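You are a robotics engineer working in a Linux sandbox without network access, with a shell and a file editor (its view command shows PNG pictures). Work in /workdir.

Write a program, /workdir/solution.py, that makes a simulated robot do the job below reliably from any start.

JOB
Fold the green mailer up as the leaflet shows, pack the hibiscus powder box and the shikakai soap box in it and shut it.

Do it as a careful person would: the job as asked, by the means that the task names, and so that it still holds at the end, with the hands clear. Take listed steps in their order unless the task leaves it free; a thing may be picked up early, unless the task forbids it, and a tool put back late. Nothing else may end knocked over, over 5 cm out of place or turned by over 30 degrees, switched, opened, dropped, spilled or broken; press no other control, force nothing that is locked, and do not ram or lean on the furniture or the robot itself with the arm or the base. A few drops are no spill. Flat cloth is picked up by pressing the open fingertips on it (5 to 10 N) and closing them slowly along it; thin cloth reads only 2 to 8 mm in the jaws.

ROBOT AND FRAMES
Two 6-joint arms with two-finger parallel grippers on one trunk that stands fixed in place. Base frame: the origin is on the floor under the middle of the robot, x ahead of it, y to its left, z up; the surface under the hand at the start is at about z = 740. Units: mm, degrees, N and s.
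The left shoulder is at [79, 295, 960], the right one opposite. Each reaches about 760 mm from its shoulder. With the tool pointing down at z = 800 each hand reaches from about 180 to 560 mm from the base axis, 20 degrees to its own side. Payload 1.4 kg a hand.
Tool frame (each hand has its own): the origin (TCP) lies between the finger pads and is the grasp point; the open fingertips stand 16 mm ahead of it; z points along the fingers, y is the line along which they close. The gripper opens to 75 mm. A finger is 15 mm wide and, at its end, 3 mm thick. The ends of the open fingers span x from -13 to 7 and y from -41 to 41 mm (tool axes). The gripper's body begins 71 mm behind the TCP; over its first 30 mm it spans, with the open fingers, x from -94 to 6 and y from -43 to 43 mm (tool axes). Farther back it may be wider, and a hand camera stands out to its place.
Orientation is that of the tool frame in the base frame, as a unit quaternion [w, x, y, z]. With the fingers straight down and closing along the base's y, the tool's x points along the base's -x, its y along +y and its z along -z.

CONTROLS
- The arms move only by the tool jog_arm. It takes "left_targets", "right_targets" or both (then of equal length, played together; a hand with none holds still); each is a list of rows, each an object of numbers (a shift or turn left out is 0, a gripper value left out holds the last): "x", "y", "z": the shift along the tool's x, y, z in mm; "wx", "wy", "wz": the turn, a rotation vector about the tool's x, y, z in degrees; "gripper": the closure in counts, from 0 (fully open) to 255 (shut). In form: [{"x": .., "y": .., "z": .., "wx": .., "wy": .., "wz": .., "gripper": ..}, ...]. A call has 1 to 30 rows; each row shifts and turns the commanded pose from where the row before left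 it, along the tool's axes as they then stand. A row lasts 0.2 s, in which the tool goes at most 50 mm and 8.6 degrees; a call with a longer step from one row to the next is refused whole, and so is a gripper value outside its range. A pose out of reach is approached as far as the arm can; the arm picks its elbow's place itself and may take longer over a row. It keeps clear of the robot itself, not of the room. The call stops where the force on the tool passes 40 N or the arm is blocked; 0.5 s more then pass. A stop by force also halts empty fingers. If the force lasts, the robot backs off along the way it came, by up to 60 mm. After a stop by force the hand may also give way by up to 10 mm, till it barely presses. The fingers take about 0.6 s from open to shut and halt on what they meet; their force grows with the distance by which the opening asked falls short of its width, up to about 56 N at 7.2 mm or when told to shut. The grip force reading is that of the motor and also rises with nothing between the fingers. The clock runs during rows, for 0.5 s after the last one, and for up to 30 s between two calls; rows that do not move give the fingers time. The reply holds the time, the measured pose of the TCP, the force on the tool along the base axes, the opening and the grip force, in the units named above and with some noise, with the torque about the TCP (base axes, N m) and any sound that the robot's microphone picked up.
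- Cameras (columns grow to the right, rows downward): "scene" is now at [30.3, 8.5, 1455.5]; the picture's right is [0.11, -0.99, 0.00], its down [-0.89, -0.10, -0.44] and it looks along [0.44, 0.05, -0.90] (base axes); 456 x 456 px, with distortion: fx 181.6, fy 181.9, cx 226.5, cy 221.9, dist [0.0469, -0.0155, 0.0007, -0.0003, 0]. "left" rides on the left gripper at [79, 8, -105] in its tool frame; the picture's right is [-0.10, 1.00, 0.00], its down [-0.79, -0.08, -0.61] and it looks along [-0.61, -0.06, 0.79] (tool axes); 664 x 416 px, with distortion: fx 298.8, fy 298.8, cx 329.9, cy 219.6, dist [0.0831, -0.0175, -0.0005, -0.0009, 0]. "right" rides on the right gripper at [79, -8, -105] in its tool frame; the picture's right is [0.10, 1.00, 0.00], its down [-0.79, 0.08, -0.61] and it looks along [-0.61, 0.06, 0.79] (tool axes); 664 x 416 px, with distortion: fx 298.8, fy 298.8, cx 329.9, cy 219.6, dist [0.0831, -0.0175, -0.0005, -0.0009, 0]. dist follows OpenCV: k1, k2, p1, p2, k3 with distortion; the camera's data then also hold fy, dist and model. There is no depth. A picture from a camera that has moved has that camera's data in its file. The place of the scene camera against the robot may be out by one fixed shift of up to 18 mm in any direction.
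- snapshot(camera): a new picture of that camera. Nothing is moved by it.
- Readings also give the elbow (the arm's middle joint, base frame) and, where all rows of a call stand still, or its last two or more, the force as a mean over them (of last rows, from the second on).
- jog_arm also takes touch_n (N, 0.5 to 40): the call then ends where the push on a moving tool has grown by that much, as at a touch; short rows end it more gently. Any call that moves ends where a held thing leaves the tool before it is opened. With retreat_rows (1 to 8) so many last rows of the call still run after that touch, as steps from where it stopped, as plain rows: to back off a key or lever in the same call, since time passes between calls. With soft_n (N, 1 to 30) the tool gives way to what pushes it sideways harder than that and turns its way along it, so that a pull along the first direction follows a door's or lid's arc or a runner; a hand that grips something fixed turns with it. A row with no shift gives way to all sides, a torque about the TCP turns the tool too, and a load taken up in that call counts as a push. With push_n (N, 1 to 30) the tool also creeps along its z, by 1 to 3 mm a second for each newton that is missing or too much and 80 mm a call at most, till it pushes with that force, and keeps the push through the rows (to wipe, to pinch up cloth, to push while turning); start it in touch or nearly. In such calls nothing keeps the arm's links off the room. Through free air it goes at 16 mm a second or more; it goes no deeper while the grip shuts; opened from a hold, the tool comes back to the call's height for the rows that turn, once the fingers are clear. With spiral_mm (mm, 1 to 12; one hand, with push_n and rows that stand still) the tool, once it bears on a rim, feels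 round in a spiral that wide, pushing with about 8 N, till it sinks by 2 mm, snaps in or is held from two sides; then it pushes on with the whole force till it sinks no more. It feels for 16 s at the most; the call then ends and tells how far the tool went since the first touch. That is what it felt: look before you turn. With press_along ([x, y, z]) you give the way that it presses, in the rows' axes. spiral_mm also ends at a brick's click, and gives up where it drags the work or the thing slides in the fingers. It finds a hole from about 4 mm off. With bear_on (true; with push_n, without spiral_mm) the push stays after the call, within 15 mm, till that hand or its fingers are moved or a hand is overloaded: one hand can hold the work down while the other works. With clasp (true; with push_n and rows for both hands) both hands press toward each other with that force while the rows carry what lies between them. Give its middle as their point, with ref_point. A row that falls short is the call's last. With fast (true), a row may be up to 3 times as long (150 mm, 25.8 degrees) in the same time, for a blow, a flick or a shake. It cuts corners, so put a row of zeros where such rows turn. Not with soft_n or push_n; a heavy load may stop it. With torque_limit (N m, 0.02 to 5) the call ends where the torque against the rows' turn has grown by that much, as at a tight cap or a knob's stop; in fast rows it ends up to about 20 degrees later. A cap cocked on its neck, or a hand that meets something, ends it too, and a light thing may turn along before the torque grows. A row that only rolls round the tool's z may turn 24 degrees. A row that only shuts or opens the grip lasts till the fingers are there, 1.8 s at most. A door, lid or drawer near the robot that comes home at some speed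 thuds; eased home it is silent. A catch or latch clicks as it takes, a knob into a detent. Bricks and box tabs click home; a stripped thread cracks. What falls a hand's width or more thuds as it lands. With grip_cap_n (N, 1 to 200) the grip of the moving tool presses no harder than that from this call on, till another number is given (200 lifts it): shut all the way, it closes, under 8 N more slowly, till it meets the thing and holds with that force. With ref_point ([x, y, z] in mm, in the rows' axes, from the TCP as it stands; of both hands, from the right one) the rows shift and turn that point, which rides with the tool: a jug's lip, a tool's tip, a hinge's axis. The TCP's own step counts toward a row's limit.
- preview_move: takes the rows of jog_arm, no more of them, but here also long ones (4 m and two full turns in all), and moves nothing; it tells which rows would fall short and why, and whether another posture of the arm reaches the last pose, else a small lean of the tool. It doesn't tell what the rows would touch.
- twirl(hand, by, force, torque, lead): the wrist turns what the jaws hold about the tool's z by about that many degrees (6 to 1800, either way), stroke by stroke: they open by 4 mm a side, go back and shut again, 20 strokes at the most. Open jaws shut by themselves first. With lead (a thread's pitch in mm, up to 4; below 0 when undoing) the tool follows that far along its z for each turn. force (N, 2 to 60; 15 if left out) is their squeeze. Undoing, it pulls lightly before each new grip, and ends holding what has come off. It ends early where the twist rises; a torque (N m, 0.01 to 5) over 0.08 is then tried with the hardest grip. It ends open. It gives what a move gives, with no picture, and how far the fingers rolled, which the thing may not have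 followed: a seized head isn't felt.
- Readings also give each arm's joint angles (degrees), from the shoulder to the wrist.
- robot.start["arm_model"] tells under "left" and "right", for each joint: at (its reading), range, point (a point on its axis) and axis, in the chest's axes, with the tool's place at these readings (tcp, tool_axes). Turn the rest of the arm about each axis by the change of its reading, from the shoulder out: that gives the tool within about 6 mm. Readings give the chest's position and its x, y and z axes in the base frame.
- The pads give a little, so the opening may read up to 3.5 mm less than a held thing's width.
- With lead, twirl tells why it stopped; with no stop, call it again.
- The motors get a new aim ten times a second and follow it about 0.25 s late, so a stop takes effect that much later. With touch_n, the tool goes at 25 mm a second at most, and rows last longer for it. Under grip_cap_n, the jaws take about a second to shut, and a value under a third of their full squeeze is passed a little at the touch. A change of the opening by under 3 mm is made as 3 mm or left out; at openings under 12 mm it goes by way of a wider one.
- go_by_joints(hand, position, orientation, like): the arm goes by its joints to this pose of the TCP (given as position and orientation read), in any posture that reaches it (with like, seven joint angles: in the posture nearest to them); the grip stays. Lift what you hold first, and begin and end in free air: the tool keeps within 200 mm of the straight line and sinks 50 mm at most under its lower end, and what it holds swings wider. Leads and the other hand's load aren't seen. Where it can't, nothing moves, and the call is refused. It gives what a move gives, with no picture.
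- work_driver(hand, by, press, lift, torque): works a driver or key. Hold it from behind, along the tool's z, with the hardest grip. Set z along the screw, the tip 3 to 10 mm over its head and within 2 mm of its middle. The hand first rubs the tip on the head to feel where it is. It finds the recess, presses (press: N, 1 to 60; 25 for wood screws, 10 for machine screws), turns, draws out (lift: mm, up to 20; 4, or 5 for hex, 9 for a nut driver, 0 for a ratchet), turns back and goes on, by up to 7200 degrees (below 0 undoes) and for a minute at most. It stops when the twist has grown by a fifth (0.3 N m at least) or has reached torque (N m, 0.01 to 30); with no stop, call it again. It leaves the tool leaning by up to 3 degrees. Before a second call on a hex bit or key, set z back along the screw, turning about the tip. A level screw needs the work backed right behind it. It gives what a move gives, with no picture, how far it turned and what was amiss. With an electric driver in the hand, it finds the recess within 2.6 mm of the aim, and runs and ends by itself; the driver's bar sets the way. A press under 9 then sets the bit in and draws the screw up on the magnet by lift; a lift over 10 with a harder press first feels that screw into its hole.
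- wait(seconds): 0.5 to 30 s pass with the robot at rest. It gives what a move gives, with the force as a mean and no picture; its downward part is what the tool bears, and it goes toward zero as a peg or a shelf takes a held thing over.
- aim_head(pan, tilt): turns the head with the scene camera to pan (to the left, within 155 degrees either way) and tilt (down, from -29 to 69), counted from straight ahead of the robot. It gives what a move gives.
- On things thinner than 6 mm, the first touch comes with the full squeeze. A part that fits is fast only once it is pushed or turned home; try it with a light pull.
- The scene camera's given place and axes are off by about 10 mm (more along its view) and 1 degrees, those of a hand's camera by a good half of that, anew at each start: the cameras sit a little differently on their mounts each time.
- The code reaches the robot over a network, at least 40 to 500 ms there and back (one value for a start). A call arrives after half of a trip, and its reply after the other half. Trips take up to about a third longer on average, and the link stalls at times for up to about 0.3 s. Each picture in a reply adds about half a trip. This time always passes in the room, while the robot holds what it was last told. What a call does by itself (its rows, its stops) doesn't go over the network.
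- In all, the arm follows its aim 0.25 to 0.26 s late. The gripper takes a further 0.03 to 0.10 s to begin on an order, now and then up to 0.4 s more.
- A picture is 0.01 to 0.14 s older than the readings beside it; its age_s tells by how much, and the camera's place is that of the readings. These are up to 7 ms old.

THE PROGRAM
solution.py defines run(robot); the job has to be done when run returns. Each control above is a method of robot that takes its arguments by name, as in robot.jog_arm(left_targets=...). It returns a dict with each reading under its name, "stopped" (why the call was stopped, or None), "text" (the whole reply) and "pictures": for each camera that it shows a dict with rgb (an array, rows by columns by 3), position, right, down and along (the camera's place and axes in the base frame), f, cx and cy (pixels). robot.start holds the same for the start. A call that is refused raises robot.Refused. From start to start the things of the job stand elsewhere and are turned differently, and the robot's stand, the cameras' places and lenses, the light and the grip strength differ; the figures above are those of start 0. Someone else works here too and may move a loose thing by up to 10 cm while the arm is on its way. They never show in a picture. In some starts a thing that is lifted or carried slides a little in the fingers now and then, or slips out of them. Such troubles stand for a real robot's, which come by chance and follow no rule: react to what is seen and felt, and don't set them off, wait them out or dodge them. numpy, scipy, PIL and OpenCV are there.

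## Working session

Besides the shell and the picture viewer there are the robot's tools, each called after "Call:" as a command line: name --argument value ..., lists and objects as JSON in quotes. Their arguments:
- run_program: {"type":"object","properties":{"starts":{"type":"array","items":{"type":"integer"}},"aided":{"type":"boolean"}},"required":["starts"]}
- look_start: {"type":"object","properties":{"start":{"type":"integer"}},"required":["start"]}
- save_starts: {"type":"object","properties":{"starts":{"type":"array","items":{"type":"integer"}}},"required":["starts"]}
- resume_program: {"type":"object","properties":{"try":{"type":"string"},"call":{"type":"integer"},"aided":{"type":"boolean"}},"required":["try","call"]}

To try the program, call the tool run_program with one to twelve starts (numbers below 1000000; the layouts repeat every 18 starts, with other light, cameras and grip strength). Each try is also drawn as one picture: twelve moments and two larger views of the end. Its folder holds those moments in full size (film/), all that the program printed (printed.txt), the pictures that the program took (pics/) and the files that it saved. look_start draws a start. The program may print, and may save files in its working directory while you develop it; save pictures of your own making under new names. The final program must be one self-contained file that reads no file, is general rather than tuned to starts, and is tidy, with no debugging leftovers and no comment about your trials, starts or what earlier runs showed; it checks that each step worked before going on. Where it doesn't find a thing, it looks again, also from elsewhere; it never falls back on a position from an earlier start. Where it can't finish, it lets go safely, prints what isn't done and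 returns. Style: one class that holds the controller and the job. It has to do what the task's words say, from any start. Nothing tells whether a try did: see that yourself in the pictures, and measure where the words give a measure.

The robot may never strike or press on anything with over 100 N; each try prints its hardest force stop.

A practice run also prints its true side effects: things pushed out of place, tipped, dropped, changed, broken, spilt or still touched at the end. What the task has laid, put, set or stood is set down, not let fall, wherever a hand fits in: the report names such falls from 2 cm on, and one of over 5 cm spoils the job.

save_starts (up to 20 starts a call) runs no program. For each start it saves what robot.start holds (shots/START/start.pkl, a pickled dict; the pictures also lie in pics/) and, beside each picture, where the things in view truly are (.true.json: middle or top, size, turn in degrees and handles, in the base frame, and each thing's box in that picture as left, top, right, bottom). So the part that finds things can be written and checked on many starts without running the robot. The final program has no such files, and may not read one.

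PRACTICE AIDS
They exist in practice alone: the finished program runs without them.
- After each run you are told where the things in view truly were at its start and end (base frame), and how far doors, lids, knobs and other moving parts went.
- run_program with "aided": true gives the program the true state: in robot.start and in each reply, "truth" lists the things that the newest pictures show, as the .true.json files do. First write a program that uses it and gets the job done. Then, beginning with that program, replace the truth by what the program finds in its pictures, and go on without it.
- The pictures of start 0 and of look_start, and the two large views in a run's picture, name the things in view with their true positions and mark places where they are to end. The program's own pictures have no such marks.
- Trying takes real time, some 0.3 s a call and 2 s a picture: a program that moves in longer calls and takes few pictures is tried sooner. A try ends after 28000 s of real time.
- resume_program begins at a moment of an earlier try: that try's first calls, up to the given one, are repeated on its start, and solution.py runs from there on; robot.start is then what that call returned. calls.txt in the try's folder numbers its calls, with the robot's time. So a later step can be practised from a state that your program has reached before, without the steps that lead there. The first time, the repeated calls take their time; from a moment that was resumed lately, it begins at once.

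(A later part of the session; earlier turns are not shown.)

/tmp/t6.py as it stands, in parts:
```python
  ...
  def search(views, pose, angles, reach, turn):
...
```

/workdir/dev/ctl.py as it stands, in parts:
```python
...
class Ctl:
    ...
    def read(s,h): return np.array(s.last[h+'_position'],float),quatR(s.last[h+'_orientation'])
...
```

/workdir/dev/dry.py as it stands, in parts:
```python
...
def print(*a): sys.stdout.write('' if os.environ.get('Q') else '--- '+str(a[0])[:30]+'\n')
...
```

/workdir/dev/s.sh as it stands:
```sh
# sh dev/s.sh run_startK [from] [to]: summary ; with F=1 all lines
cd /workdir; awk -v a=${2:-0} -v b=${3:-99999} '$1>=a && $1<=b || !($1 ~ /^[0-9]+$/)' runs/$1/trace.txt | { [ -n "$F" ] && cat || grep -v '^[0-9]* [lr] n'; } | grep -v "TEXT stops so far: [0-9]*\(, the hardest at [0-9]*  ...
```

```bash
cd /workdir; sed -n 255,268p src/f_folding.py; F=1 W=200 sh dev/s.sh 107_start307 347 512
```

```text
        tool = along_side(90, 28)
        return Way(np.array([90.6, 3, height]), tool, -force * Z, low_corner(tool), opening,
                   folds=side_angles(90, 82, 98))

    def seat_side(self):
        """Squeezes the double wall shut and strokes it down till both tabs have clicked.

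        The grip is light, for the outer finger has to slide before the inner wall can sink.
        """
        hand, on_wall = self.worker, self.on_wall
        for stroke, squeeze in enumerate((13, 13, 16, 10, 13)):
            if stroke:
                self.move(hand, *[self.goal[hand]._replace(opening=20)] * 2, on_wall(20, 48), *[on_wall(12, 48)] * 2,
                          on_wall(12), step=8, cap=200)
347 LOOK 0.86 7s 455,-7,-89 mv-2.6,-6.1,0.4 f=88 b=71 beR=85 feR=90 beL=85 feL=95/93
347 > pry innerR
348 r n10 g163,0,53 e5,-1,-4 F-0,-1,-0 op71.1/0 mv-2.6,-6.1,0.4   
349 r n2 g163,0,12 e3,-4,-5 F1,-2,6 op71.1/0 mv-2.6,-6.1,0.4   
350 r n1 g163,0,12 e1,-0,-2 F1,1,1 op71.1/0 mv-2.6,-6.1,0.4   
351 r n1 g163,0,12 e-0,-0,-1 F0,-0,0 op71.1/0 mv-2.6,-6.1,0.4   
352 r n1 g163,0,12 e-0,1,-0 F0,1,-1 op71.1/0 mv-2.6,-6.1,0.4   
353 r n19 g163,0,3 e1,-5,-3 F0,-3,20 op71.1/0 mv-2.6,-6.1,0.4   
354 r n5 g163,0,3 e4,-5,-2 F2,-1,19 op58.1/5 mv-2.6,-6.1,0.4   
355 r n4 g163,0,3 e4,-5,-2 F2,-0,21 op52.8/10 mv-2.6,-6.1,0.4   
356 r n7 g174,0,3 e-3,-4,-1 F2,-1,16 op52.8/9 mv-2.6,-6.1,0.4 iR=12  
357 r n4 g174,0,3 e-5,-3,0 F1,-2,18 op52.8/10 mv-2.6,-6.1,0.4 iR=21  
358 r n3 g174,0,3 e-6,-2,1 F1,-3,20 op52.8/9 mv-2.6,-6.1,0.4 iR=29  
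360 r n2 g174,0,3 e2,-3,4 F2,-1,19 op73.7/0 mv-2.6,-6.1,0.4 tR=-4 iR=4  
361 r n5 g168,0,48 e4,1,-3 F0,-0,-2 op74.9/0 mv-2.6,-6.1,0.4 tR=-2 iR=9  
362 r n13 fly 409,-101,982 e14 mv-2.6,-6.1,0.4   
364 r n8 fly 315,8,969 e7 mv-2.6,-6.1,0.4   
365 LOOK 0.91 8s 456,-7,-90 mv-3.3,-7.4,0.7 f=87 b=72 iR=6/9 beR=86 feR=90 beL=85 feL=95/93
365 > crease_side
365 > take_edge innerR
366 r n18 g233,-5,51 e4,-6,-9 F-2,-1,1 op30.0/0 mv-3.3,-7.4,0.7   
367 r n2 g233,-5,7 e2,-6,-4 F2,-3,6 op29.6/0 mv-3.3,-7.4,0.7   
368 r n1 g233,-5,7 e1,1,-3 F1,-1,-0 op30.0/0 mv-3.3,-7.4,0.7   
369 r n1 g233,-5,7 e1,1,-3 F1,0,1 op30.0/0 mv-3.3,-7.4,0.7   
370 r n1 g233,-5,7 e-0,-3,-3 F0,1,-2 op30.0/0 mv-3.3,-7.4,0.7   
371 r n10 g211,-5,4 e-3,-3,-0 F1,1,-1 op30.0/0 mv-3.3,-7.4,0.7   
372 r n3 g210,-5,22 e-0,-2,-3 F1,-0,2 op30.0/0 mv-3.3,-7.4,0.7 oR=3 tR=1 iR=13  
373 r n6 g209,-5,23 e-2,-0,1 F-1,-0,1 op1.9/54 mv-3.3,-7.4,0.7 tR=3 iR=16  
374 r n21 g90,-5,120 e-1,1,-3 F5,-7,-4 op2.3/54 mv-4.3,-5.4,1.7 oR=86 iR=13 beR=88  
376 r n12 g183,-5,82 e-2,-5,1 F-0,1,-0 op2.3/54 mv-3.3,-6.4,0.7 lift3,2 f=90 oR=43 tR=-4 iR=5 beR=86  
377 r n6 g202,-5,101 e2,-1,-3 F-1,-1,-1 op30.0/0 mv-3.3,-6.4,0.7 f=88 tR=-1 iR=9  
377 > nudge_back
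378 r n8 g168,124,124 e12,-2,-7 F0,-1,-1 op0.0/40 mv-3.3,-6.4,0.7   
379 r n2 g122,124,104 e10,-1,-4 F0,-3,2 op0.0/40 mv-3.3,-6.4,0.7   
380 r n14 g122,54,120 e11,1,-10 F1,2,-2 op0.0/40 mv-3.3,-6.4,0.7 lift3,2 f=90 b=90 wR=3  
381 r n13 g122,97,113 e12,-3,-9 F0,-1,0 op0.0/40 mv-3.3,-6.4,0.7 f=89 b=74 wR=0  
382 r n3 g168,108,130 e11,-4,-16 F-1,1,-2 op0.0/40 mv-3.3,-6.4,0.7 b=71  
383 r n11 fly 322,-191,1017 e13 mv-3.3,-6.4,0.7   
385 r n10 fly 516,-224,1008 e17 mv-3.3,-6.4,0.7   
386 LOOK 0.89 8s 457,-8,-89 mv-3.9,-6.5,0.3 f=87 b=72 oR=40 iR=11 beR=86 feR=90 beL=87 feL=94
386 > nudge_back
387 r n16 g168,124,124 e11,-4,-7 F-0,-1,0 op0.0/40 mv-3.9,-6.5,0.3   
388 r n2 g122,124,104 e12,-3,-4 F0,-1,1 op0.0/40 mv-3.9,-6.5,0.3   
389 r n14 g122,54,120 e11,1,-10 F1,3,-3 op0.0/40 mv-3.9,-6.5,0.3 lift2,2 b=90 wR=3  
390 r n13 g122,97,113 e11,-3,-10 F0,-3,0 op0.0/40 mv-3.9,-6.5,0.3 b=74 wR=0  
391 r n3 g168,108,130 e12,-5,-15 F-1,-0,-2 op0.0/40 mv-3.9,-6.5,0.3   
392 r n13 fly 468,-57,1030 e16 mv-3.9,-6.5,0.3   
394 r n10 fly 297,50,994 e12 mv-3.9,-6.5,0.3   
395 LOOK 0.93 9s 456,-5,-89 mv-1.3,-5.5,0.2 f=88 b=73 oR=40/42 iR=12/9 beR=85 feR=90 beL=85 feL=94
395 > roll_side
396 r n16 g215,3,103 e8,-3,-9 F1,0,1 op20.1/0 mv-1.3,-5.5,0.2   
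397 r n2 g190,3,63 e5,-3,-9 F-0,-0,1 op20.1/0 mv-1.3,-5.5,0.2   
398 r n1 g190,3,63 e1,-3,-6 F-1,-0,-1 op20.1/0 mv-1.3,-5.5,0.2   
399 r n1 g190,3,63 e-0,-1,-0 F-0,-0,-1 op20.1/0 mv-1.3,-5.5,0.2   
400 r n22 g48,3,63 e-4,3,9 F2,-3,2 op74.9/0 mv-1.3,-5.5,0.2 oR=90 tR=53 iR=35 beR=96  
401 r n15 g65,3,27 e-0,4,36 F1,-5,18 op30.0/4 mv-1.3,-5.5,0.2 tR=60 iR=40 beR=99  
401 > seat_side
402 r n8 g91,3,26 e1,4,37 F5,-7,16 op8.4/54 mv-1.3,-4.5,0.2 feR=99 tR=36 iR=105 beR=93  
403 r n6 g91,3,26 e0,4,37 F3,-5,15 op9.5/17 mv-1.3,-4.5,0.2 iR=102  
404 r n17 g91,3,63 e0,2,0 F1,-0,8 op9.9/12 mv-1.3,-4.5,0.2 feR=91 tR=39 iR=100  
405 r n12 g91,3,63 e0,-0,-1 F1,-0,15 op9.9/12 mv-1.3,-4.5,0.2   
406 r n8 g91,3,63 e1,-2,-2 F-1,3,18 op9.5/12 mv-1.3,-4.5,0.2 beR=91  
407 r n6 g91,3,63 e2,-4,-4 F1,2,19 op9.5/12 mv-1.3,-4.5,0.2   
408 r n6 g91,3,63 e2,-4,-5 F-0,3,22 op9.5/12 mv-1.3,-4.5,0.2 oR=89 tR=40 iR=102  
409 r n6 g91,3,63 e3,-5,-8 F-0,3,25 op9.5/12 mv-1.3,-4.5,0.2   
410 r n27 g91,3,60 e1,4,6 F1,0,-1 op9.5/12 mv-1.3,-4.5,0.2   
411 r n9 g91,3,26 e-0,5,37 F3,-6,17 op12.2/4 mv-1.3,-4.5,0.2 oR=90 tR=44 iR=88 beR=94  
412 r n8 g91,3,26 e1,5,37 F4,-7,16 op7.6/52 mv-1.3,-4.5,0.2 feR=93 tR=38 iR=109 b=76  
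413 r n6 g91,3,26 e0,5,37 F3,-6,15 op8.7/17 mv-1.3,-4.5,0.2 iR=106  
414 r n17 g91,3,63 e1,3,-0 F0,-1,11 op9.1/12 mv-1.3,-4.5,0.2 feR=91 tR=40 beR=92  
415 r n12 g91,3,63 e1,0,-1 F-1,2,14 op9.1/12 mv-1.3,-4.5,0.2 beR=89  
416 r n8 g91,3,63 e2,-2,-3 F1,3,18 op9.1/12 mv-1.3,-4.5,0.2   
417 r n6 g91,3,63 e3,-3,-4 F1,1,19 op9.1/12 mv-1.3,-4.5,0.2   
418 r n6 g91,3,63 e3,-4,-5 F0,2,22 op9.1/11 mv-1.3,-4.5,0.2   
419 r n6 g91,3,63 e3,-5,-9 F-0,2,24 op9.1/11 mv-1.3,-4.5,0.2   
420 r n27 g91,3,58 e2,4,7 F-0,-1,-1 op9.1/12 mv-1.3,-4.5,0.2   
421 TEXT stopped in row 6 (right hand): the held thing left the tool; the commanded pose is now the measured one
421 SETBACK stopped in row 6 (right hand): the held thing left the tool; the commanded pose is now the measured one
421 r n9 fly 458,-91,826 e0 mv0.8,-3.5,0.2 oR=88 iR=83  stopped in row 6 (right hand): the held thing left the tool; the commanded pose is now the measured one
421 > recover
422 r n13 fly 430,-92,874 e5 mv-1.2,-3.5,0.2 oR=52 tR=32 iR=62 beR=86  
423 r n8 fly 238,-284,1031 e4 mv-1.2,-3.5,0.2   
424 l n13 fly 392,87,824 e9 mv-1.2,-3.5,0.2   
425 l n14 fly 236,282,1036 e3 mv-1.2,-3.5,0.2   
428 l n14 fly 436,120,976 e3 mv-1.2,-3.5,0.2   
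430 r n11 fly 444,-52,867 e2 mv-1.2,-3.5,0.2   
431 LOOK 0.82 8s 458,-6,-89 mv-2.5,-5.6,0.3 f=88 b=77 oR=52 tR=29/32 iR=67/62 beR=84 feR=90 beL=85 feL=93
432 PREP right side is  458,-6,-89 1 right leeway 14 2s
432 SAVE prepared t1096 real880
433 l n15 fly 236,284,1033 e2 mv-2.5,-5.6,0.3   
433 > hold_front
434 r n10 fly 239,-283,1036 e4 mv-2.5,-5.6,0.3   
435 l n13 g-42,-61,110 e-1,1,1 F-1,-0,-0 op31.9/0 mv-2.5,-5.6,0.3   
437 l n2 g-42,-59,76 e0,2,2 F1,1,-0 op31.9/0 mv-2.5,-5.6,0.3   
438 l n1 g-42,-59,76 e-0,-0,-1 F1,0,-0 op31.9/0 mv-2.5,-5.6,0.3   
439 l n1 g-42,-59,76 e-1,1,-1 F-1,-2,0 op31.9/0 mv-2.5,-5.6,0.3   
440 l n1 g-42,-59,76 e0,-1,-1 F0,-0,1 op31.9/0 mv-2.5,-5.6,0.3   
441 l n4 g-42,-58,36 e1,-1,3 F0,0,1 op31.9/0 mv-2.5,-5.6,0.3   
442 l n4 g-42,-57,36 e1,-1,2 F-0,-1,0 op2.3/54 mv-1.5,-5.6,0.3   
443 l n18 g-42,-57,38 e-3,-2,-4 F-2,-0,18 op2.3/54 mv-1.5,-6.6,0.3   
444 r n5 fly 387,-168,1005 e3 mv-1.5,-6.6,0.3   
446 r n17 fly 502,-72,997 e2 mv-1.5,-6.6,0.3   
447 LOOK 0.87 7s 457,-6,-89 mv-1.0,-5.8,-0.2 f=88 b=77 oR=50 tR=33 iR=65/62 beR=84 feR=89 beL=85 feL=94
447 > nudge_back
448 r n22 g168,114,130 e1,-0,-0 F-0,-1,-0 op0.0/37 mv-1.0,-5.8,-0.2   
449 r n2 g122,114,110 e-0,0,2 F0,0,-2 op0.0/37 mv-1.0,-5.8,-0.2   
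450 r n12 g122,54,120 e3,6,-1 F0,3,-1 op0.0/37 mv-1.0,-5.8,-0.2 lift4,4 f=92 b=90 wR=3  
451 r n13 g122,97,113 e0,0,1 F0,-1,1 op0.0/37 mv-1.0,-5.8,-0.2 f=88 b=85 wR=2  
452 r n3 g168,108,130 e-1,-2,-5 F-1,2,-2 op0.0/36 mv-1.0,-5.8,-0.2   
453 r n21 fly 404,-63,950 e1 mv-1.0,-5.8,-0.2   
455 r n10 fly 516,-188,937 e1 mv-1.0,-5.8,-0.2   
456 LOOK 0.86 7s 458,-7,-89 mv-1.9,-6.9,0.3 f=88 b=86 oR=50 tR=32 iR=64/62 beR=84 feR=89 beL=85 feL=97/93
456 > roll_side
457 r n12 g164,3,66 e1,2,1 F0,-0,1 op55.5/0 mv-1.9,-6.9,0.3   
458 r n2 g139,3,26 e0,1,3 F1,0,3 op55.5/0 mv-1.9,-6.9,0.3 iR=64  
459 r n1 g139,3,26 e-0,2,1 F0,1,2 op55.5/0 mv-1.9,-6.9,0.3 tR=34 iR=67  
460 r n1 g139,3,26 e-0,1,1 F0,2,1 op55.5/0 mv-1.9,-6.9,0.3   
461 r n1 g139,3,26 e-0,1,0 F-0,3,-2 op55.5/0 mv-1.9,-6.9,0.3   
462 r n17 g95,3,49 e-1,-7,-6 F3,-2,-0 op55.5/1 mv-1.9,-6.9,0.3 lift2,1 oR=90 tR=39 iR=74 beR=90  
463 r n20 g65,3,27 e2,-8,-5 F-1,-0,1 op30.4/0 mv-1.9,-5.9,0.3 oR=88 tR=53 iR=103  
463 > seat_side
464 r n8 g91,3,26 e2,-7,-5 F0,1,-0 op8.4/54 mv-1.9,-5.9,0.3 oR=90 tR=59 iR=121  
465 r n6 g91,3,26 e1,-7,-5 F-0,-1,0 op8.7/14 mv-1.9,-5.9,0.3   
466 r n24 g91,3,21 e2,-9,-3 F2,-2,14 op8.7/14 mv-1.9,-5.9,0.3 tR=60 iR=119  
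467 r n12 g91,3,22 e2,-6,-2 F0,-1,3 op8.7/14 mv-1.9,-5.9,0.3   
468 r n11 g91,3,26 e1,-6,6 F1,-1,3 op10.6/3 mv-1.9,-5.9,0.3 tR=56  
469 r n8 g91,3,26 e1,-5,6 F0,-1,6 op8.4/39 mv-1.9,-5.9,0.3 tR=58 iR=122  
470 r n6 g91,3,26 e1,-5,6 F0,-2,5 op8.4/39 mv-1.9,-5.9,0.3   
471 r n21 g91,3,32 e2,-7,-2 F1,-4,13 op8.4/39 mv-1.9,-5.9,0.3   
472 r n12 g91,3,32 e2,-9,-4 F1,-2,20 op8.4/39 mv-1.9,-5.9,0.3   
473 r n8 g91,3,32 e3,-11,-5 F2,-2,23 op8.4/39 mv-1.9,-5.9,0.3   
474 r n6 g91,3,32 e5,-13,-9 F0,-1,26 op8.4/39 mv-1.9,-5.9,0.3 tR=59  
475 r n6 g91,3,32 e5,-14,-11 F1,-2,28 op8.4/39 mv-1.9,-5.9,0.3 iR=120  
476 r n6 g91,3,32 e5,-15,-11 F-1,-0,30 op8.4/39 mv-1.9,-5.9,0.3   
477 r n27 g91,3,25 e1,-5,7 F1,-4,6 op8.4/39 mv-1.9,-5.9,0.3   
478 r n10 g91,3,26 e0,-4,6 F3,-3,5 op11.0/3 mv-1.9,-5.9,0.3 tR=55  
479 r n8 g91,3,26 e1,-4,6 F1,-1,5 op8.4/36 mv-1.9,-5.9,0.3 tR=58 iR=122  
480 r n6 g91,3,26 e1,-4,6 F1,-2,5 op8.4/36 mv-1.9,-5.9,0.3   
481 r n21 g91,3,32 e2,-6,-2 F2,-4,13 op8.4/36 mv-1.9,-5.9,0.3   
482 r n12 g91,3,32 e2,-7,-3 F0,-0,19 op8.4/36 mv-1.9,-5.9,0.3 tR=59 iR=120  
483 r n8 g91,3,32 e4,-10,-6 F-0,-1,22 op8.4/36 mv-1.9,-5.9,0.3   
484 r n6 g91,3,32 e5,-11,-8 F0,-1,25 op8.4/36 mv-1.9,-5.9,0.3   
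485 r n6 g91,3,32 e5,-12,-11 F-2,0,26 op8.4/37 mv-1.9,-5.9,0.3   
486 r n25 g91,3,25 e1,-4,7 F0,-2,5 op8.4/36 mv-1.9,-4.9,0.3   
487 r n10 g91,3,26 e-0,-4,8 F1,-2,5 op11.0/3 mv-1.9,-4.9,0.3 tR=54  
488 r n8 g91,3,26 e1,-4,8 F-1,-2,6 op8.0/52 mv-1.9,-4.9,0.3 tR=57 iR=122  
489 r n6 g91,3,26 e1,-4,7 F0,-1,5 op8.7/11 mv-1.9,-4.9,0.3 tR=59 iR=120  
490 r n21 g91,3,33 e2,-6,-2 F1,0,14 op8.7/11 mv-1.9,-4.9,0.3 tR=61  
491 r n12 g91,3,33 e2,-7,-6 F-0,1,17 op8.7/12 mv-1.9,-4.9,0.3 iR=118  
492 r n8 g91,3,33 e3,-8,-11 F0,1,19 op8.7/11 mv-1.9,-4.9,0.3   
493 r n6 g91,3,33 e3,-11,-16 F-1,2,18 op8.7/12 mv-1.9,-4.9,0.3   
494 r n22 g91,3,21 e1,-4,1 F0,-1,3 op8.7/12 mv-1.9,-4.9,0.3   
495 r n11 g91,3,26 e1,-5,6 F1,-2,5 op10.6/2 mv-1.9,-4.9,0.3 tR=56 iR=120  
496 r n8 g91,3,26 e1,-5,6 F-0,-1,5 op8.4/39 mv-1.9,-4.9,0.3   
497 r n6 g91,3,26 e1,-4,6 F0,-2,6 op8.4/39 mv-1.9,-4.9,0.3 tR=58  
498 r n21 g91,3,32 e2,-6,-2 F-0,-0,14 op8.4/40 mv-1.9,-4.9,0.3   
499 r n12 g91,3,32 e3,-8,-4 F0,-2,20 op8.4/40 mv-1.9,-4.9,0.3   
500 r n8 g91,3,32 e4,-10,-6 F0,-2,24 op8.4/40 mv-1.9,-4.9,0.3   
501 r n6 g91,3,32 e5,-12,-9 F-1,-2,26 op8.4/40 mv-1.9,-4.9,0.3 tR=60  
502 r n6 g91,3,32 e5,-13,-11 F-0,0,27 op8.4/39 mv-1.9,-4.9,0.3   
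503 r n25 g91,3,25 e2,-4,6 F2,-3,6 op8.4/39 mv-1.9,-4.9,0.3   
504 r n6 g91,3,110 e-1,-5,-4 F0,0,-0 op26.2/0 mv-1.9,-4.9,0.3 feR=90 oR=52 tR=34 iR=73 beR=86  
505 l n13 g-42,-57,116 e1,-4,-3 F-1,-0,-1 op30.4/0 mv-1.9,-4.9,0.3 b=81  
506 l n13 fly 373,237,997 e4 mv-1.9,-4.9,0.3   
508 r n5 fly 401,-195,957 e6 mv-1.9,-4.9,0.3   
509 LOOK 0.89 6s 459,-8,-89 mv-3.0,-6.3,-0.1 f=88 b=81 oR=51 tR=45/34 iR=64/73 beR=85 feR=91 beL=84 feL=95/93
510 COURSE 459,-8,-89 -> 420,40,-75 cost 4 togo 40
510 > carry
511 r n5 fly 236,-285,1032 e3 mv-3.0,-6.3,-0.1   
512 l n14 g-28,-61,110 e-2,-0,3 F-1,-1,0 op31.9/0 mv-3.0,-6.3,-0.1   
```

```bash
cd /workdir; for r in runs/10[37]_start*; do grep -h -A14 "> roll_side" $r/trace.txt | grep -E "^[0-9]+ [lr] n" | sed -n '5,9p' | sed -e 's/mv[^ ]* //' | cut -d' ' -f1,4- | cut -c1-90 | tr '\n' '|'; echo " <$(basename $r)"; done | cut -c1-420 | head -14; for r in runs/09[0-9]_start* runs/10*_start*; do n=$(grep -c "> roll_side" $r/trace.txt 2>/dev/null); [ "$n" -gt 2 ] 2>/dev/null && echo $r $n; done
```

```text
559 g194,3,56 e-0,-1,-1 F-0,-0,-0 op19.9/0   |560 g48,3,63 e-1,-3,-6 F2,-3,2 op74.9/0 beR=90 oR=90 tR=69 iR=36  |561 g65,3,27 e0,-1,-1 F-0,-1,2 op31.1/0 tR=95 iR=56 feR=90  |562 g91,3,26 e-1,2,2 F-1,1,2 op8.4/50 tR=67 iR=113  |563 g91,3,26 e-1,2,2 F-0,-0,2 op8.8/15   | <103_start120
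439 g65,3,27 e1,1,1 F-0,0,3 op30.2/1 tR=99 iR=51  |440 g91,3,26 e-0,1,4 F0,0,3 op8.8/18 feR=90 tR=70 iR=110  |441 g91,3,26 e-0,1,4 F-0,1,3 op8.8/18   |442 g91,3,30 e1,-1,-3 F1,-2,12 op9.1/18   |443 g91,3,30 e2,-3,-4 F-1,2,16 op9.1/18 tR=73 iR=107  | <103_start124
434 g191,3,62 e-0,0,-1 F-1,0,-1 op20.2/0   |435 g48,3,63 e-3,-2,-5 F-3,1,2 op74.9/0 oR=90 beR=91 tR=65 iR=38  |436 g65,3,27 e-0,0,-0 F-1,0,2 op30.2/1 back=84 tR=90 iR=61  |437 g91,3,26 e-1,1,2 F1,-1,2 op8.6/56 feR=90 tR=71 iR=109  |438 g91,3,26 e-1,1,2 F-1,1,2 op9.0/15   | <103_start216
412 g48,3,63 e1,-3,-5 F2,-2,2 op74.9/0 iR=35 tR=72 beR=92 oR=91  |413 g65,3,27 e-0,1,3 F0,-0,4 op30.1/1 iR=60 tR=89 beR=94 feR=95 back=84  |414 g91,3,26 e-1,1,5 F0,-0,4 op8.5/59 iR=108 tR=73 beR=90 feR=90  |415 g91,3,26 e-1,1,5 F0,0,4 op9.0/15   |416 g91,3,31 e-0,-1,-2 F-0,-2,12 op9.0/15   | <103_start248
572 g191,3,61 e0,-0,-1 F1,-0,0 op19.9/0   |573 g48,3,63 e-0,-3,-6 F4,-3,3 op75.0/0 oR=90 beR=92 tR=72 iR=34  |574 g65,3,27 e-4,1,14 F0,0,1 op40.6/0 lift2,1 beR=90 feR=92 tR=95  stopped in row 9 (right|575 fly 395,-23,846 e4 back=83 oR=58 beR=85 tR=57 iR=17  |576 fly 358,138,833 e9   | <103_start249
393 g191,3,61 e-0,0,-1 F-0,-1,0 op20.0/0   |394 g48,3,63 e1,-2,-5 F2,-2,2 op74.9/0 tR=72 oR=91 iR=34 beR=92  |395 g65,3,27 e-0,0,2 F-0,-0,4 op30.4/2 tR=93 iR=57 feR=93 back=85  |396 g91,3,26 e-0,1,4 F2,-2,2 op8.5/60 tR=74 iR=106 beR=90 feR=90  |397 g91,3,26 e0,1,4 F1,-1,3 op9.1/16   | <103_start251
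425 g48,3,63 e3,-5,-8 F3,-3,2 op74.9/0 beR=93 oR=90 tR=77 iR=33  |426 g65,3,27 e1,-2,1 F0,0,4 op30.2/1 beR=90 tR=99 iR=52 feR=93  |427 g91,3,26 e1,-2,3 F1,0,3 op8.3/58 tR=70 iR=110 feR=90  |428 g91,3,26 e1,-2,3 F1,-1,3 op9.0/15   |429 g91,3,29 e1,-3,-2 F1,-2,12 op9.0/14   | <103_start256
404 g191,3,63 e-1,-0,0 F0,-1,-0 op20.1/0   |405 g48,3,63 e-0,-4,-6 F3,-2,2 op74.9/0 beR=91 iR=43 tR=65 oR=90  |406 g65,3,27 e0,-1,0 F0,-0,3 op30.0/2 beR=94 iR=68 tR=85 back=83  |407 g91,3,26 e-0,0,1 F2,-1,3 op8.4/50 beR=90 iR=111 tR=69 feR=90  |408 g91,3,26 e-0,0,1 F1,0,4 op9.1/15   | <103_start262
397 g48,3,63 e2,-5,-7 F5,-5,2 op74.9/0 tR=76 beR=91 iR=34 oR=90  |398 g65,3,27 e1,-2,3 F-0,-0,3 op28.9/1 tR=99 iR=52  |399 g91,3,26 e0,-1,5 F1,-1,4 op8.5/60 tR=69 iR=111 feR=90  |400 g91,3,26 e0,-1,5 F2,-0,2 op9.0/15   |401 g91,3,31 e1,-2,-2 F1,-0,11 op9.0/16 tR=71  | <103_start269
384 g48,3,63 e2,-5,-7 F-1,3,1 op74.8/0 iR=34 tR=75 oR=90 beR=92  |385 g65,3,27 e1,-2,-0 F-1,-1,4 op30.2/1 iR=53 tR=98 beR=90 feR=94  |386 g91,3,26 e0,-1,3 F1,1,3 op8.6/32 iR=111 tR=69 feR=90  |387 g91,3,26 e0,-1,3 F2,0,3 op8.6/32   |388 g91,3,29 e0,-3,-2 F1,-0,13 op8.6/31   | <103_start271
709 g193,3,58 e1,-1,-1 F-1,0,-2 op20.0/0   |710 g48,3,63 e1,-8,-10 F1,-2,2 op74.8/0 back=83 beR=90 oR=90 tR=78 iR=33  |711 g65,3,27 e3,-6,-4 F0,-1,2 op30.1/1 back=85 tR=94 iR=61  |712 g91,3,26 e0,-4,-1 F-0,1,2 op8.5/46 feR=90 tR=68 iR=112  |713 g91,3,26 e0,-4,-1 F2,-2,2 op9.0/14   | <103_start277
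523 g191,3,62 e-1,1,0 F0,2,-2 op20.0/0   |524 g48,3,63 e-2,-3,-2 F2,1,3 op74.9/0 beR=90 oR=90 tR=64 iR=38  |525 g65,3,27 e1,-1,2 F-1,-0,4 op30.1/1 tR=98 iR=52  |526 g91,3,26 e1,1,5 F-0,0,2 op8.3/56 feR=90 tR=69 iR=111  |527 g91,3,26 e0,0,5 F0,-1,2 op9.0/14   | <103_start278
410 g48,3,63 e0,-4,-6 F1,-1,3 op74.9/0 tR=72 oR=90 iR=35 beR=92  |411 g65,3,27 e1,-1,-2 F0,-0,3 op30.9/1 tR=95 oR=89 iR=59 beR=89 feR=89 back=85  |412 g91,3,26 e-0,-0,0 F1,1,1 op8.5/60 tR=72 iR=108  |413 g91,3,26 e-0,-0,0 F-0,1,2 op9.0/15   |414 g91,3,26 e0,-2,-2 F4,-3,12 op9.1/15   | <107_start251
466 g192,3,59 e-0,1,0 F-0,-1,1 op20.0/0   |467 g48,3,63 e-1,-1,-4 F2,-1,2 op74.8/0 beR=92 oR=90 tR=68 iR=37  |468 g65,3,27 e0,1,1 F-1,1,2 op29.6/1 tR=95 iR=57 feR=93  |469 g91,3,26 e0,2,3 F0,-1,3 op8.4/47 beR=90 tR=69 iR=111 feR=90  |470 g91,3,26 e0,2,3 F1,-0,3 op9.0/15   | <107_start300
runs/092_start36 8
runs/092_start49 3
runs/096_start101 3
runs/096_start34 3
runs/096_start64 3
runs/096_start75 3
runs/097_start124 8
runs/103_start249 3
runs/103_start262 3
runs/107_start307 8
```

```bash
cd /workdir; python3 - <<'EOF'
import glob,re
for r in sorted(glob.glob('runs/09[0-9]_start*')+glob.glob('runs/10*_start*')):
    try: L=open(r+'/trace.txt').read().splitlines()
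    except: continue
    out=[]
    for i,l in enumerate(L):
        if '> nudge_back' in l:
            seg=L[i+1:i+14]
            m=[s for s in seg if re.search(r' g122,5\d,',s)]
            lk=[s for s in seg if 'LOOK' in s]
            if m and lk:
                e=re.search(r' e(\S+)',m[0])[1]; b=re.search(r' b=(\S+)',lk[0])[1]
                bt=re.search(r' b=(\d+)',m[0])
                out.append(f'e{e} top{bt[1] if bt else "?"} b{b}')
    if out: print(r[5:],' | '.join(out))
EOF
```

```text
Traceback (most recent call last):
  File "<stdin>", line 12, in <module>
TypeError: 'NoneType' object is not subscriptable
```

```bash
cd /workdir; cat > /tmp/nb.py <<'EOF'
import glob,re,sys
for r in sorted(sum((glob.glob(f'runs/{a}_start*') for a in sys.argv[1:]),[])):
    try: L=open(r+'/trace.txt').read().splitlines()
    except: continue
    out=[]
    for i,l in enumerate(L):
        if '> nudge_back' in l:
            seg=L[i+1:i+18]
            m=[s for s in seg if re.search(r' g122,5\d,',s)]
            lk=[s for s in seg if 'LOOK' in s]
            if m and lk:
                e=re.search(r' e(\S+)',m[0])[1]; b=re.search(r' (?:b|back)=(\S+)',lk[0])[1]
                bt=re.search(r' back=(\d+)',m[0])
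                out.append(f'e{e} top{bt[1] if bt else "?"} b{b}')
    if out: print(r[5:],' | '.join(out[:3]))
EOF
python3 /tmp/nb.py 096 097 103 107; for r in 092_start36 097_start124; do echo $r; F=1 sh dev/s.sh $r | grep -m1 -B12 -A22 "> roll_side" | sed -e 's/mv[^ ]* //' | cut -c1-120; done
```

```text
096_start101 e4,5,-2 top92 b86
096_start113 e3,5,-1 top92 b85
096_start115 e6,4,-4 top92 b83
096_start33 e4,1,-4 top92 b88
096_start34 e3,1,-3 top92 b87 | e3,4,-0 top92 b87
096_start35 e2,2,-5 top92 b86
096_start54 e4,3,-5 top92 b81 | e4,5,-3 top92 b82
096_start56 e3,3,-4 top91 b86
096_start64 e7,3,-1 top92 b85 | e4,5,1 top92 b86
096_start75 e3,5,-3 top92 b87 | e3,5,1 top92 b88
096_start98 e5,4,-4 top92 b84
097_start116 e3,5,-3 top92 b84
097_start117 e4,2,-5 top92 b86
097_start118 e6,1,-3 top92 b84
097_start119 e3,4,-5 top92 b85
097_start121 e4,2,-1 top92 b86
097_start122 e3,2,-3 top91 b83
097_start123 e1,3,-8 top92 b87
097_start124 e4,4,-5 top92 b85 | e3,6,0 top92 b87 | e3,6,-1 top91 b87
097_start125 e1,6,-5 top92 b87
097_start30 e4,2,-5 top92 b86
097_start35 e3,2,-3 top92 b85
103_start120 e3,3,-3 top92 b85
103_start124 e3,4,-3 top92 b87
103_start216 e5,2,-5 top92 b82
103_start248 e2,3,-3 top91 b83
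103_start249 e4,4,-3 top92 b86 | e4,8,1 top90 b86
103_start251 e3,1,-4 top92 b83
103_start256 e3,5,-3 top92 b86
103_start262 e4,3,-2 top92 b83
103_start269 e4,1,-1 top91 b85
103_start271 e4,3,-2 top92 b87
103_start277 e-4,8,-10 top92 b86
103_start278 e3,4,-0 top92 b86
107_start251 e4,3,-2 top91 b82 | e3,4,-0 top91 b83
107_start300 e7,5,2 top91 b82 | e6,3,3 top92 b85
107_start301 e-2,3,-1 top92 b86
107_start302 e3,4,-6 top92 b87
107_start303 e3,4,-2 top92 b87
107_start304 e5,5,-3 top92 b84
107_start305 e5,5,-2 top90 b82 | e4,4,-2 top92 b84
107_start306 e3,4,-4 top91 b81 | e2,5,-2 top91 b86
107_start307 e11,1,-10 top90 b72 | e11,1,-10 top90 b73 | e3,6,-1 top90 b86
107_start310 e4,3,-4 top92 b85
092_start36
405 r n19 fly 401,-115,1017 e2   
407 r n12 fly 403,16,913 e3   
408 LOOK 0.89 11s 463,33,-98 f=89 b=79 oR=37 iR=11 beR=86 feR=92 wR=0/5 beL=84 feL=96
408 > nudge_back
409 r n13 g168,110,132 e-1,3,2 F-0,-0,1 op0.0/43   
410 r n2 g122,110,112 e-0,3,2 F1,-4,2 op0.0/43   
411 r n11 g122,54,120 e3,6,-2 F0,4,-2 op0.0/43 lift2,1 b=91 wR=7  
412 r n13 g122,97,113 e-0,3,3 F1,-1,-0 op0.0/43 b=79 wR=5  
413 r n3 g168,108,130 e1,5,-1 F-1,-0,-0 op0.0/43   
414 r n11 fly 368,-54,965 e3   
416 r n13 fly 519,-105,1015 e5   
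417 LOOK 0.87 12s 462,32,-98 f=89 b=80 oR=37 iR=12 beR=87 feR=93 wR=0/5 beL=84 feL=95
417 > roll_side
418 r n22 g218,3,99 e0,4,4 F0,0,1 op20.0/0   
419 r n2 g193,3,59 e1,2,2 F-0,-2,2 op20.0/0   
420 r n1 g193,3,59 e-1,1,0 F1,0,1 op20.0/0   
421 r n1 g193,3,59 e0,1,0 F-0,-0,-0 op20.0/0   
422 r n1 g193,3,59 e0,1,-0 F0,0,-0 op20.0/0   
423 r n23 g48,3,63 e-1,-2,-5 F3,-2,2 op74.9/0 oR=90 beR=91 tR=42 iR=68  
424 r n15 g65,3,27 e0,-1,-3 F-2,-1,1 op30.2/0 beR=89 tR=38 iR=117  
424 > seat_side
425 r n8 g91,3,26 e0,-1,-3 F-0,1,-0 op8.1/56 feR=90 tR=56 iR=123  
426 r n6 g91,3,26 e-0,-1,-3 F0,0,0 op8.8/15   
427 r n22 g91,3,23 e0,-3,-3 F1,-0,11 op8.6/15 b=81 tR=60 iR=120  
428 r n12 g91,3,24 e-0,-1,-2 F-0,-0,1 op8.6/15   
429 r n10 g91,3,26 e-1,0,9 F2,-1,7 op12.5/3 tR=53  
430 r n8 g91,3,26 e-0,0,8 F0,-1,3 op8.1/42 tR=58 iR=122  
431 r n6 g91,3,26 e-0,0,8 F1,-1,4 op8.1/43   
432 r n20 g91,3,34 e0,-1,-2 F-0,-1,12 op8.3/43   
433 r n11 g91,3,34 e1,-2,-3 F-0,-1,18 op8.3/43   
434 r n8 g91,3,34 e3,-4,-5 F0,-1,21 op8.3/43 tR=59  
435 r n6 g91,3,34 e4,-5,-6 F-1,0,25 op8.3/43 iR=120  
436 r n6 g91,3,34 e5,-6,-10 F-0,-1,25 op8.3/43   
437 r n6 g91,3,34 e6,-7,-11 F-0,-2,27 op8.3/43   
438 r n26 g91,3,27 e-1,0,7 F3,-2,4 op8.3/43   
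097_start124
477 r n21 g93,-5,109 e-1,1,1 F8,-6,-3 op2.1/55 oR=84 tR=2 iR=18  
479 r n9 g174,-5,74 e-0,-1,2 F-2,-2,-1 op2.1/55 oR=41 tR=-4 iR=9  
480 r n7 g202,-5,101 e2,-0,1 F-0,1,-2 op29.9/0 tR=-2 iR=15  
480 > nudge_back
481 r n8 g168,126,123 e3,-1,2 F1,-2,0 op0.0/43   
482 r n2 g122,126,103 e1,-2,2 F2,-4,1 op0.0/42   
483 r n14 g122,54,120 e4,4,-5 F1,2,-1 op0.0/42 lift2,2 b=92 f=91 wR=4  
484 r n13 g122,97,113 e0,-1,3 F0,-2,1 op0.0/43 b=85 f=89 wR=1  
485 r n3 g168,108,130 e1,3,-3 F-1,4,-1 op0.0/42   
486 r n10 fly 398,-36,948 e2   
488 r n9 fly 447,104,1021 e3   
489 LOOK 0.78 8s 437,80,-91 f=89 b=85 oR=38 iR=17 beR=87 feR=92 beL=88 feL=92
489 > roll_side
490 r n13 g215,3,104 e2,2,4 F1,1,1 op20.0/0   
491 r n2 g190,3,64 e1,-2,3 F0,-2,4 op20.0/0   
492 r n1 g190,3,64 e0,-2,-2 F1,-1,0 op20.0/0   
493 r n1 g190,3,64 e0,0,-1 F0,-1,-0 op20.0/0   
494 r n1 g190,3,64 e-0,0,-1 F-0,-1,-0 op20.0/0   
495 r n22 g48,3,63 e2,-0,-5 F4,-4,3 op74.9/0 beR=91 oR=90 tR=16 iR=94  
496 r n15 g65,3,27 e1,2,-1 F1,-1,3 op30.2/1 feR=91 tR=14 iR=138  
496 > seat_side
497 r n8 g91,3,26 e1,2,-0 F-0,-0,-0 op8.3/52 tR=56 iR=123  
498 r n6 g91,3,26 e1,2,-0 F1,-1,1 op8.6/14 tR=59 iR=121  
499 r n24 g91,3,26 e1,-1,-3 F2,-1,11 op8.6/14   
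500 r n12 g91,3,26 e3,-2,-4 F-1,0,15 op8.8/14 tR=60 iR=119  
501 r n9 g91,3,26 e3,-3,-6 F-1,1,19 op8.8/15   
502 r n21 g91,3,23 e1,2,2 F-1,1,0 op8.8/14   
503 r n11 g91,3,26 e0,3,9 F-1,0,4 op12.5/2 tR=50 iR=123  
504 r n8 g91,3,26 e2,3,9 F0,-1,4 op8.1/55 tR=57  
505 r n6 g91,3,26 e2,3,9 F1,1,3 op8.6/15 tR=58 iR=121  
506 r n22 g91,3,35 e1,0,-2 F-0,-0,11 op8.6/15   
507 r n12 g91,3,35 e1,-3,-5 F1,-1,17 op8.6/15 tR=60 iR=119  
508 r n8 g91,3,35 e3,-3,-6 F-0,-0,19 op8.6/15   
509 r n7 g91,3,35 e4,-4,-8 F-0,1,22 op8.6/16   
510 r n7 g91,3,35 e4,-5,-11 F-2,1,22 op8.6/15   
```

```bash
cd /workdir; F=1 W=200 sh dev/s.sh 107_start307 0 365 | grep -E "r n[0-9]+ fly|TEXT|SETBACK|SAVE the|recover" | sed -e 's/mv[^ ]* //' | awk '/fly/{printf "%s:%s ", $1,$6; next}{print ""; print}' | cut -c1-400
```

```text
23:e1 25:e1 27:e2 29:e2 31:e2 33:e4 35:e1 37:e1 39:e3 
40 SAVE the front wall is not up t70 real172
54:e1 66:e1 68:e3 
80 TEXT right hand out of reach, approached as far as the arm can: row 1 (row 1: the arm can't take that pose from this posture; short by 0.0 mm and 3.0 degrees)
82:e9 84:e15 104:e6 
105 SAVE the lid is not lifted t267 real331
119:e7 122:e14 124:e5 141:e8 143:e9 145:e13 148:e14 
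149 SAVE the back wall is not up t352 real384
154:e12 183:e19 185:e13 221:e8 
222 SAVE the right ears are not in t581 real546
236:e10 239:e13 248:e11 250:e17 275:e15 
276 SAVE the left ears are not in t724 real634
281:e13 333:e13 
334 SAVE the right side is not locked t869 real714
344:e11 346:e13 362:e14 364:e7 
```

```bash
cd /workdir; python3 - <<'EOF'
import glob,re
for r in sorted(glob.glob('runs/10[37]_start*')):
    L=open(r+'/trace.txt').read().splitlines(); o=[]
    for h in 'lr':
        e=[(int(m[1]),int(m[2])) for l in L for m in [re.match(r'(\d+) %s n\d+ fly 2[2-5]\d,-?2[6-9]\d,10[1-4]\d e(\d+)'%h,l)] if m]
        o.append(h+': '+' '.join(str(b) for a,b in e)[:150])
    print(r[5:],*o,sep=' | ')
EOF
```

```text
103_start120 | l: 2 3 3 3 5 5 1 2 2 5 5 3 0 3 4 3 3 4 7 3 4 6 4 3 | r: 2 5 3 1 3 3 2 3 1 4 4 3 2 1 4 5 3 4 3 3 4 4 3 0 2 1 2 3 3 2
103_start124 | l: 4 3 2 1 0 1 2 3 2 3 1 2 2 4 3 4 1 | r: 2 2 3 4 5 2 5 2 3 5 2 4 7 7 7 4 7 2 7 7 8 5 7 7 4 5
103_start216 | l: 3 2 1 2 1 2 2 3 1 2 2 3 3 5 4 1 2 2 3 3 | r: 2 3 2 2 1 3 2 2 2 5 4 3 6 6 0 2 2 2 3 4 2 2
103_start248 | l: 3 2 2 2 2 3 3 4 2 3 6 5 5 5 7 5 6 6 2 | r: 2 1 2 2 2 2 2 3 2 3 4 4 4 3 2 7 5
103_start249 | l: 2 2 1 1 2 1 2 2 3 1 1 2 2 2 3 3 4 2 2 4 4 4 4 2 | r: 1 2 2 2 3 3 2 2 2 2 4 2 2 3 2 4 3 2 3 4 2 2 2 2 2 2 3 3 3 3 2
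103_start251 | l: 2 2 0 1 1 2 2 1 2 2 2 2 2 3 2 3 4 3 2 2 2 1 | r: 3 3 2 2 3 2 3 2 3 6 5 6 6 4 6 5 4 5 4 4 3 2 3 2
103_start256 | l: 3 4 2 3 3 2 2 4 2 4 4 3 5 5 5 5 6 4 3 4 4 2 | r: 1 2 0 1 3 2 2 1 4 3 3 5 5 6 2 3 3 6 4 5 4
103_start262 | l: 4 4 6 4 3 4 7 4 5 3 5 6 1 2 6 5 2 5 2 4 4 4 2 4 4 5 | r: 2 3 4 3 4 3 2 5 2 4 1 3 2 4 6 4 3
103_start269 | l: 2 3 4 1 2 2 2 3 3 4 4 3 5 5 6 | r: 3 2 1 1 3 4 4 1 2 1 3 3 3 3 3 4 3 2 1 3 3 1
103_start271 | l: 4 4 3 1 2 3 3 4 3 4 5 6 7 5 6 6 5 3 5 5 | r: 2 3 13 8 2 2 3 2 2 1 3 3 2 2 2
103_start277 | l: 3 3 1 1 4 4 3 2 3 3 3 3 2 2 1 1 4 2 4 4 2 3 2 3 3 3 2 3 3 3 3 3 3 2 | r: 3 1 2 3 4 2 4 2 2 4 5 3 2 4 0 4 22 26 25 23 26 29 25 27 3 2 3 3 3 4 2 2
103_start278 | l: 1 2 2 2 2 2 2 2 2 2 1 3 2 3 3 5 5 5 5 5 4 | r: 3 3 2 2 1 3 2 3 2 3 2 2 1 4 3 2 3 3 3 3 2 3 2 4 3 3 4 4
107_start251 | l: 2 2 2 2 2 2 3 2 2 3 2 1 2 4 2 2 3 4 | r: 3 3 2 2 2 2 3 2 3 1 3 1 3 2 3 4 3 3 3 4 6
107_start300 | l: 1 3 2 2 1 2 1 3 3 3 3 4 5 3 4 4 2 4 | r: 2 3 3 3 6 3 2 4 3 6 4 7 6 5 6 4 5 4 4 4 4 6 4 4 4 5 3 5 4
107_start301 | l: 4 3 4 3 3 3 2 4 3 1 1 2 3 4 3 2 2 1 2 2 3 3 2 2 4 | r: 1 3 3 3 2 3 3 4 2 4 2 2 5
107_start302 | l: 2 3 2 3 3 2 4 3 5 3 2 3 5 5 3 2 2 | r: 4 3 1 5 4 2 1 6 3 4 4 2 3 4 3 3 4 3 3 3 5 2 2
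107_start303 | l: 2 3 3 4 1 4 2 2 4 4 3 4 1 2 2 3 2 4 3 4 6 7 5 6 5 5 4 4 4 | r: 2 2 3 3 4 1 2 3 4 3 5 3 3 2 4 2 3 4 1 2 2 2 4 5 2 4 3 5
107_start304 | l: 4 1 3 2 4 2 3 3 3 1 2 5 2 2 5 3 3 2 2 3 1 2 2 4 2 2 2 4 2 2 3 2 3 3 1 | r: 2 2 4 3 4 1 2 1 2 3 2 2 7 2 2 6 2 2 3 2 3 3 5 2 1 2 2 4 3 1 2 2 3 4 6
107_start305 | l: 2 3 2 3 2 2 2 2 2 2 5 4 4 5 3 | r: 1 3 4 5 4 4 4 2 4 5 4 5 2 5 4 3 4 3 3
107_start306 | l: 1 3 3 3 5 2 3 2 3 2 2 2 3 2 2 1 4 2 3 | r: 2 4 2 9 1 2 2 5 4 4 5 5 3 4 4 5 3 6 5 4 3
107_start307 | l: 4 3 2 3 2 3 1 2 4 3 3 3 5 3 2 3 3 5 5 4 4 3 2 5 3 4 4 3 | r: 3 1 13 12 13 13 13 4 4 3 5 3 5 4 3 3 2
107_start308 | l: 2 2 2 3 | r: 5 4
107_start309 | l: 2 | r: 2 2 2 5 4
107_start310 | l: 2 2 3 3 3 4 4 3 3 4 4 5 3 5 5 4 5 2 3 2 2 5 3 4 6 5 4 6 | r: 1 3 2 2 1 2 3 1 1 1 2 4 3 2 2 2 4 2 4 2 3 3 4 3 5 6
```

```bash
cd /workdir; for r in runs/09[67]_start* runs/10[37]_start*; do grep -h -B2 -A1 "out of reach" $r/trace.txt | grep -v SETBACK | sed -e 's/mv[^ ]* //; s/approached as far as the arm can: //; s/the arm can.t take that pose from this posture; //' | cut -c1-130 | sed "s/^/$(basename $r) /"; done | head -90; sed -n 78,83p runs/107_start307/calls.txt | cut -c1-700
```

```text
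096_start113 285 r n7 g22,-59,3 e-0,-0,-0 F-1,-2,17 op61.5/7 front=14  
096_start113 286 r n5 g22,-59,3 e-0,1,-1 F-1,-2,16 op60.2/5 front=26  
096_start113 288 TEXT right hand out of reach, row 1 (row 1: short by 0.0 mm and 4.0 degrees)
096_start113 288 r n2 g22,-59,3 e-4,-6,5 F0,-0,2 op75.0/0 front=10  
096_start30 297 COURSE 337,-154,-21 -> 360,-100,-105 cost 102 togo 209
096_start30 297 > carry
096_start30 298 TEXT left hand out of reach, row 17 (row 17: the arm would meet the other arm; short by 20.0 mm and 1.0 degrees)
096_start30 298 l n21 fly 372,-177,913 e0   
096_start30 298 > recover
096_start30 299 TEXT left hand out of reach, row 8 (row 8: the arm would meet the other arm; short by 10.0 mm and 0.0 degrees)
096_start30 299 l n13 fly 372,-177,909 e0   
096_start30 300 TEXT left hand out of reach, row 8 (row 8: the arm would meet the other arm; short by 9.0 mm and 0.0 degrees)
096_start30 300 l n13 fly 373,-178,911 e0   
096_start30 301 TEXT left hand out of reach, row 8 (row 8: the arm would meet the other arm; short by 10.0 mm and 0.0 degrees)
096_start30 --
096_start30 310 > carry
096_start30 311 r n5 fly 237,-284,1034 e2   
096_start30 312 TEXT left hand out of reach, row 17 (row 17: the arm would meet the other arm; short by 19.0 mm and 1.0 degrees)
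096_start30 312 l n21 fly 371,-178,911 e0   
096_start30 312 > recover
096_start30 313 TEXT left hand out of reach, row 8 (row 8: the arm would meet the other arm; short by 10.0 mm and 0.0 degrees)
096_start30 313 l n13 fly 372,-178,911 e0   
096_start30 314 TEXT left hand out of reach, row 8 (row 8: the arm would meet the other arm; short by 8.0 mm and 0.0 degrees)
096_start30 314 l n13 fly 371,-178,910 e0   
096_start30 315 TEXT left hand out of reach, row 8 (row 8: the arm would meet the other arm; short by 11.0 mm and 0.0 degrees)
096_start30 --
096_start30 323 > carry
096_start30 324 r n7 fly 237,-282,1036 e2   
096_start30 325 TEXT left hand out of reach, row 21 (row 21: the arm would meet the other arm; short by 11.0 mm and 3.0 degrees)
096_start30 325 l n24 g28,-63,110 e-13,21,-9 F-5,7,-0 op31.8/0   
096_start30 325 > recover
096_start30 326 TEXT left hand out of reach, row 8 (row 8: the arm would meet the other arm; short by 7.0 mm and 0.0 degrees)
096_start30 326 l n13 g28,-63,110 e-14,20,-8 F-0,0,1 op44.1/0   
096_start30 327 TEXT left hand out of reach, row 8 (row 8: the arm would meet the other arm; short by 10.0 mm and 0.0 degrees)
096_start30 327 l n13 g28,-63,110 e-15,21,-7 F-2,1,-1 op56.0/0   
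096_start30 328 TEXT left hand out of reach, row 8 (row 8: the arm would meet the other arm; short by 11.0 mm and 0.0 degrees)
096_start30 --
096_start30 336 > carry
096_start30 337 r n8 fly 236,-284,1033 e2   
096_start30 338 TEXT left hand out of reach, row 17 (row 17: the arm would meet the other arm; short by 15.0 mm and 4.0 degrees)
096_start30 338 l n20 g28,-63,110 e-9,37,9 F-6,7,-1 op31.8/0   
096_start30 338 > recover
096_start30 339 TEXT left hand out of reach, row 8 (row 8: the arm would meet the other arm; short by 9.0 mm and 0.0 degrees)
096_start30 339 l n13 fly 342,-188,880 e0   
096_start30 340 TEXT left hand out of reach, row 8 (row 8: the arm would meet the other arm; short by 10.0 mm and 0.0 degrees)
096_start30 340 l n13 fly 341,-188,880 e0   
096_start30 341 TEXT left hand out of reach, row 8 (row 8: the arm would meet the other arm; short by 10.0 mm and 0.0 degrees)
096_start30 --
096_start30 349 > carry
096_start30 350 r n5 fly 239,-284,1036 e3   
096_start30 352 TEXT left hand out of reach, row 3 (row 3: the arm would meet the other arm; short by 6.0 mm and 4.0 degrees)
096_start30 352 l n43 fly 322,-182,886 e0   
096_start30 352 > recover
096_start30 353 TEXT left hand out of reach, row 8 (row 8: the arm would meet the other arm; short by 10.0 mm and 0.0 degrees)
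096_start30 353 l n13 fly 322,-184,887 e0   
096_start30 354 TEXT left hand out of reach, row 8 (row 8: the arm would meet the other arm; short by 11.0 mm and 0.0 degrees)
096_start30 354 l n13 fly 322,-183,885 e0   
096_start30 355 TEXT left hand out of reach, row 8 (row 8: the arm would meet the other arm; short by 10.0 mm and 0.0 degrees)
096_start30 --
096_start30 363 > carry
096_start30 364 r n8 fly 238,-285,1036 e2   
096_start30 365 TEXT left hand out of reach, row 7 (row 7: the arm would meet the other arm; short by 4.0 mm and 0.0 degrees)
096_start30 365 l n14 fly 312,-139,924 e104   
096_start30 --
096_start30 367 > recover
096_start30 368 l n13 fly 247,-63,993 e98   
096_start30 369 TEXT left hand out of reach, row 4 (row 4: joint 4 at its end (1 is at the shoulder); short by 11.0 mm and 1.0 degrees)
096_start30 --
096_start30 377 > carry
096_start30 378 r n10 fly 236,-284,1035 e1   
096_start30 379 TEXT left hand out of reach, row 11 (row 11: the arm would meet the other arm; short by 17.0 mm and 3.0 degrees)
096_start30 379 l n15 fly 353,-171,912 e0   
096_start30 379 > recover
096_start30 380 TEXT left hand out of reach, row 8 (row 8: the arm would meet the other arm; short by 11.0 mm and 0.0 degrees)
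096_start30 380 l n13 fly 353,-171,912 e0   
096_start30 381 TEXT left hand out of reach, row 9 (row 9: the arm would meet the other arm; short by 10.0 mm and 0.0 degrees)
096_start30 381 l n13 fly 353,-171,918 e0   
096_start30 382 TEXT left hand out of reach, row 8 (row 8: the arm would meet the other arm; short by 10.0 mm and 0.0 degrees)
096_start30 --
096_start30 390 > carry
096_start30 391 r n4 fly 240,-284,1036 e4   
096_start30 392 TEXT left hand out of reach, row 6 (row 6: the arm would meet the other arm; short by 6.0 mm and 1.0 degrees)
096_start30 392 l n9 g28,-63,110 e-1,37,13 F-2,4,0 op31.8/0   
096_start30 392 > recover
096_start30 393 TEXT left hand out of reach, row 8 (row 8: the arm would meet the other arm; short by 9.0 mm and 0.0 degrees)
096_start30 393 l n13 g28,-63,110 e-1,37,13 F-4,4,-1 op44.1/0   
096_start30 394 TEXT left hand out of reach, row 8 (row 8: the arm would meet the other arm; short by 10.0 mm and 0.0 degrees)
096_start30 394 l n13 g28,-63,110 e-1,37,13 F-1,2,-1 op56.0/0   
096_start30 395 TEXT left hand out of reach, row 8 (row 8: the arm would meet the other arm; short by 10.0 mm and 0.0 degrees)
103_start251 880 l n17 fly 461,153,894 e7   
78 158.2 s jog_arm
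79 188.9 s wait
80 191.7 s jog_arm
81 193.4 s jog_arm
82 196.3 s jog_arm
83 196.5 s snapshot
```

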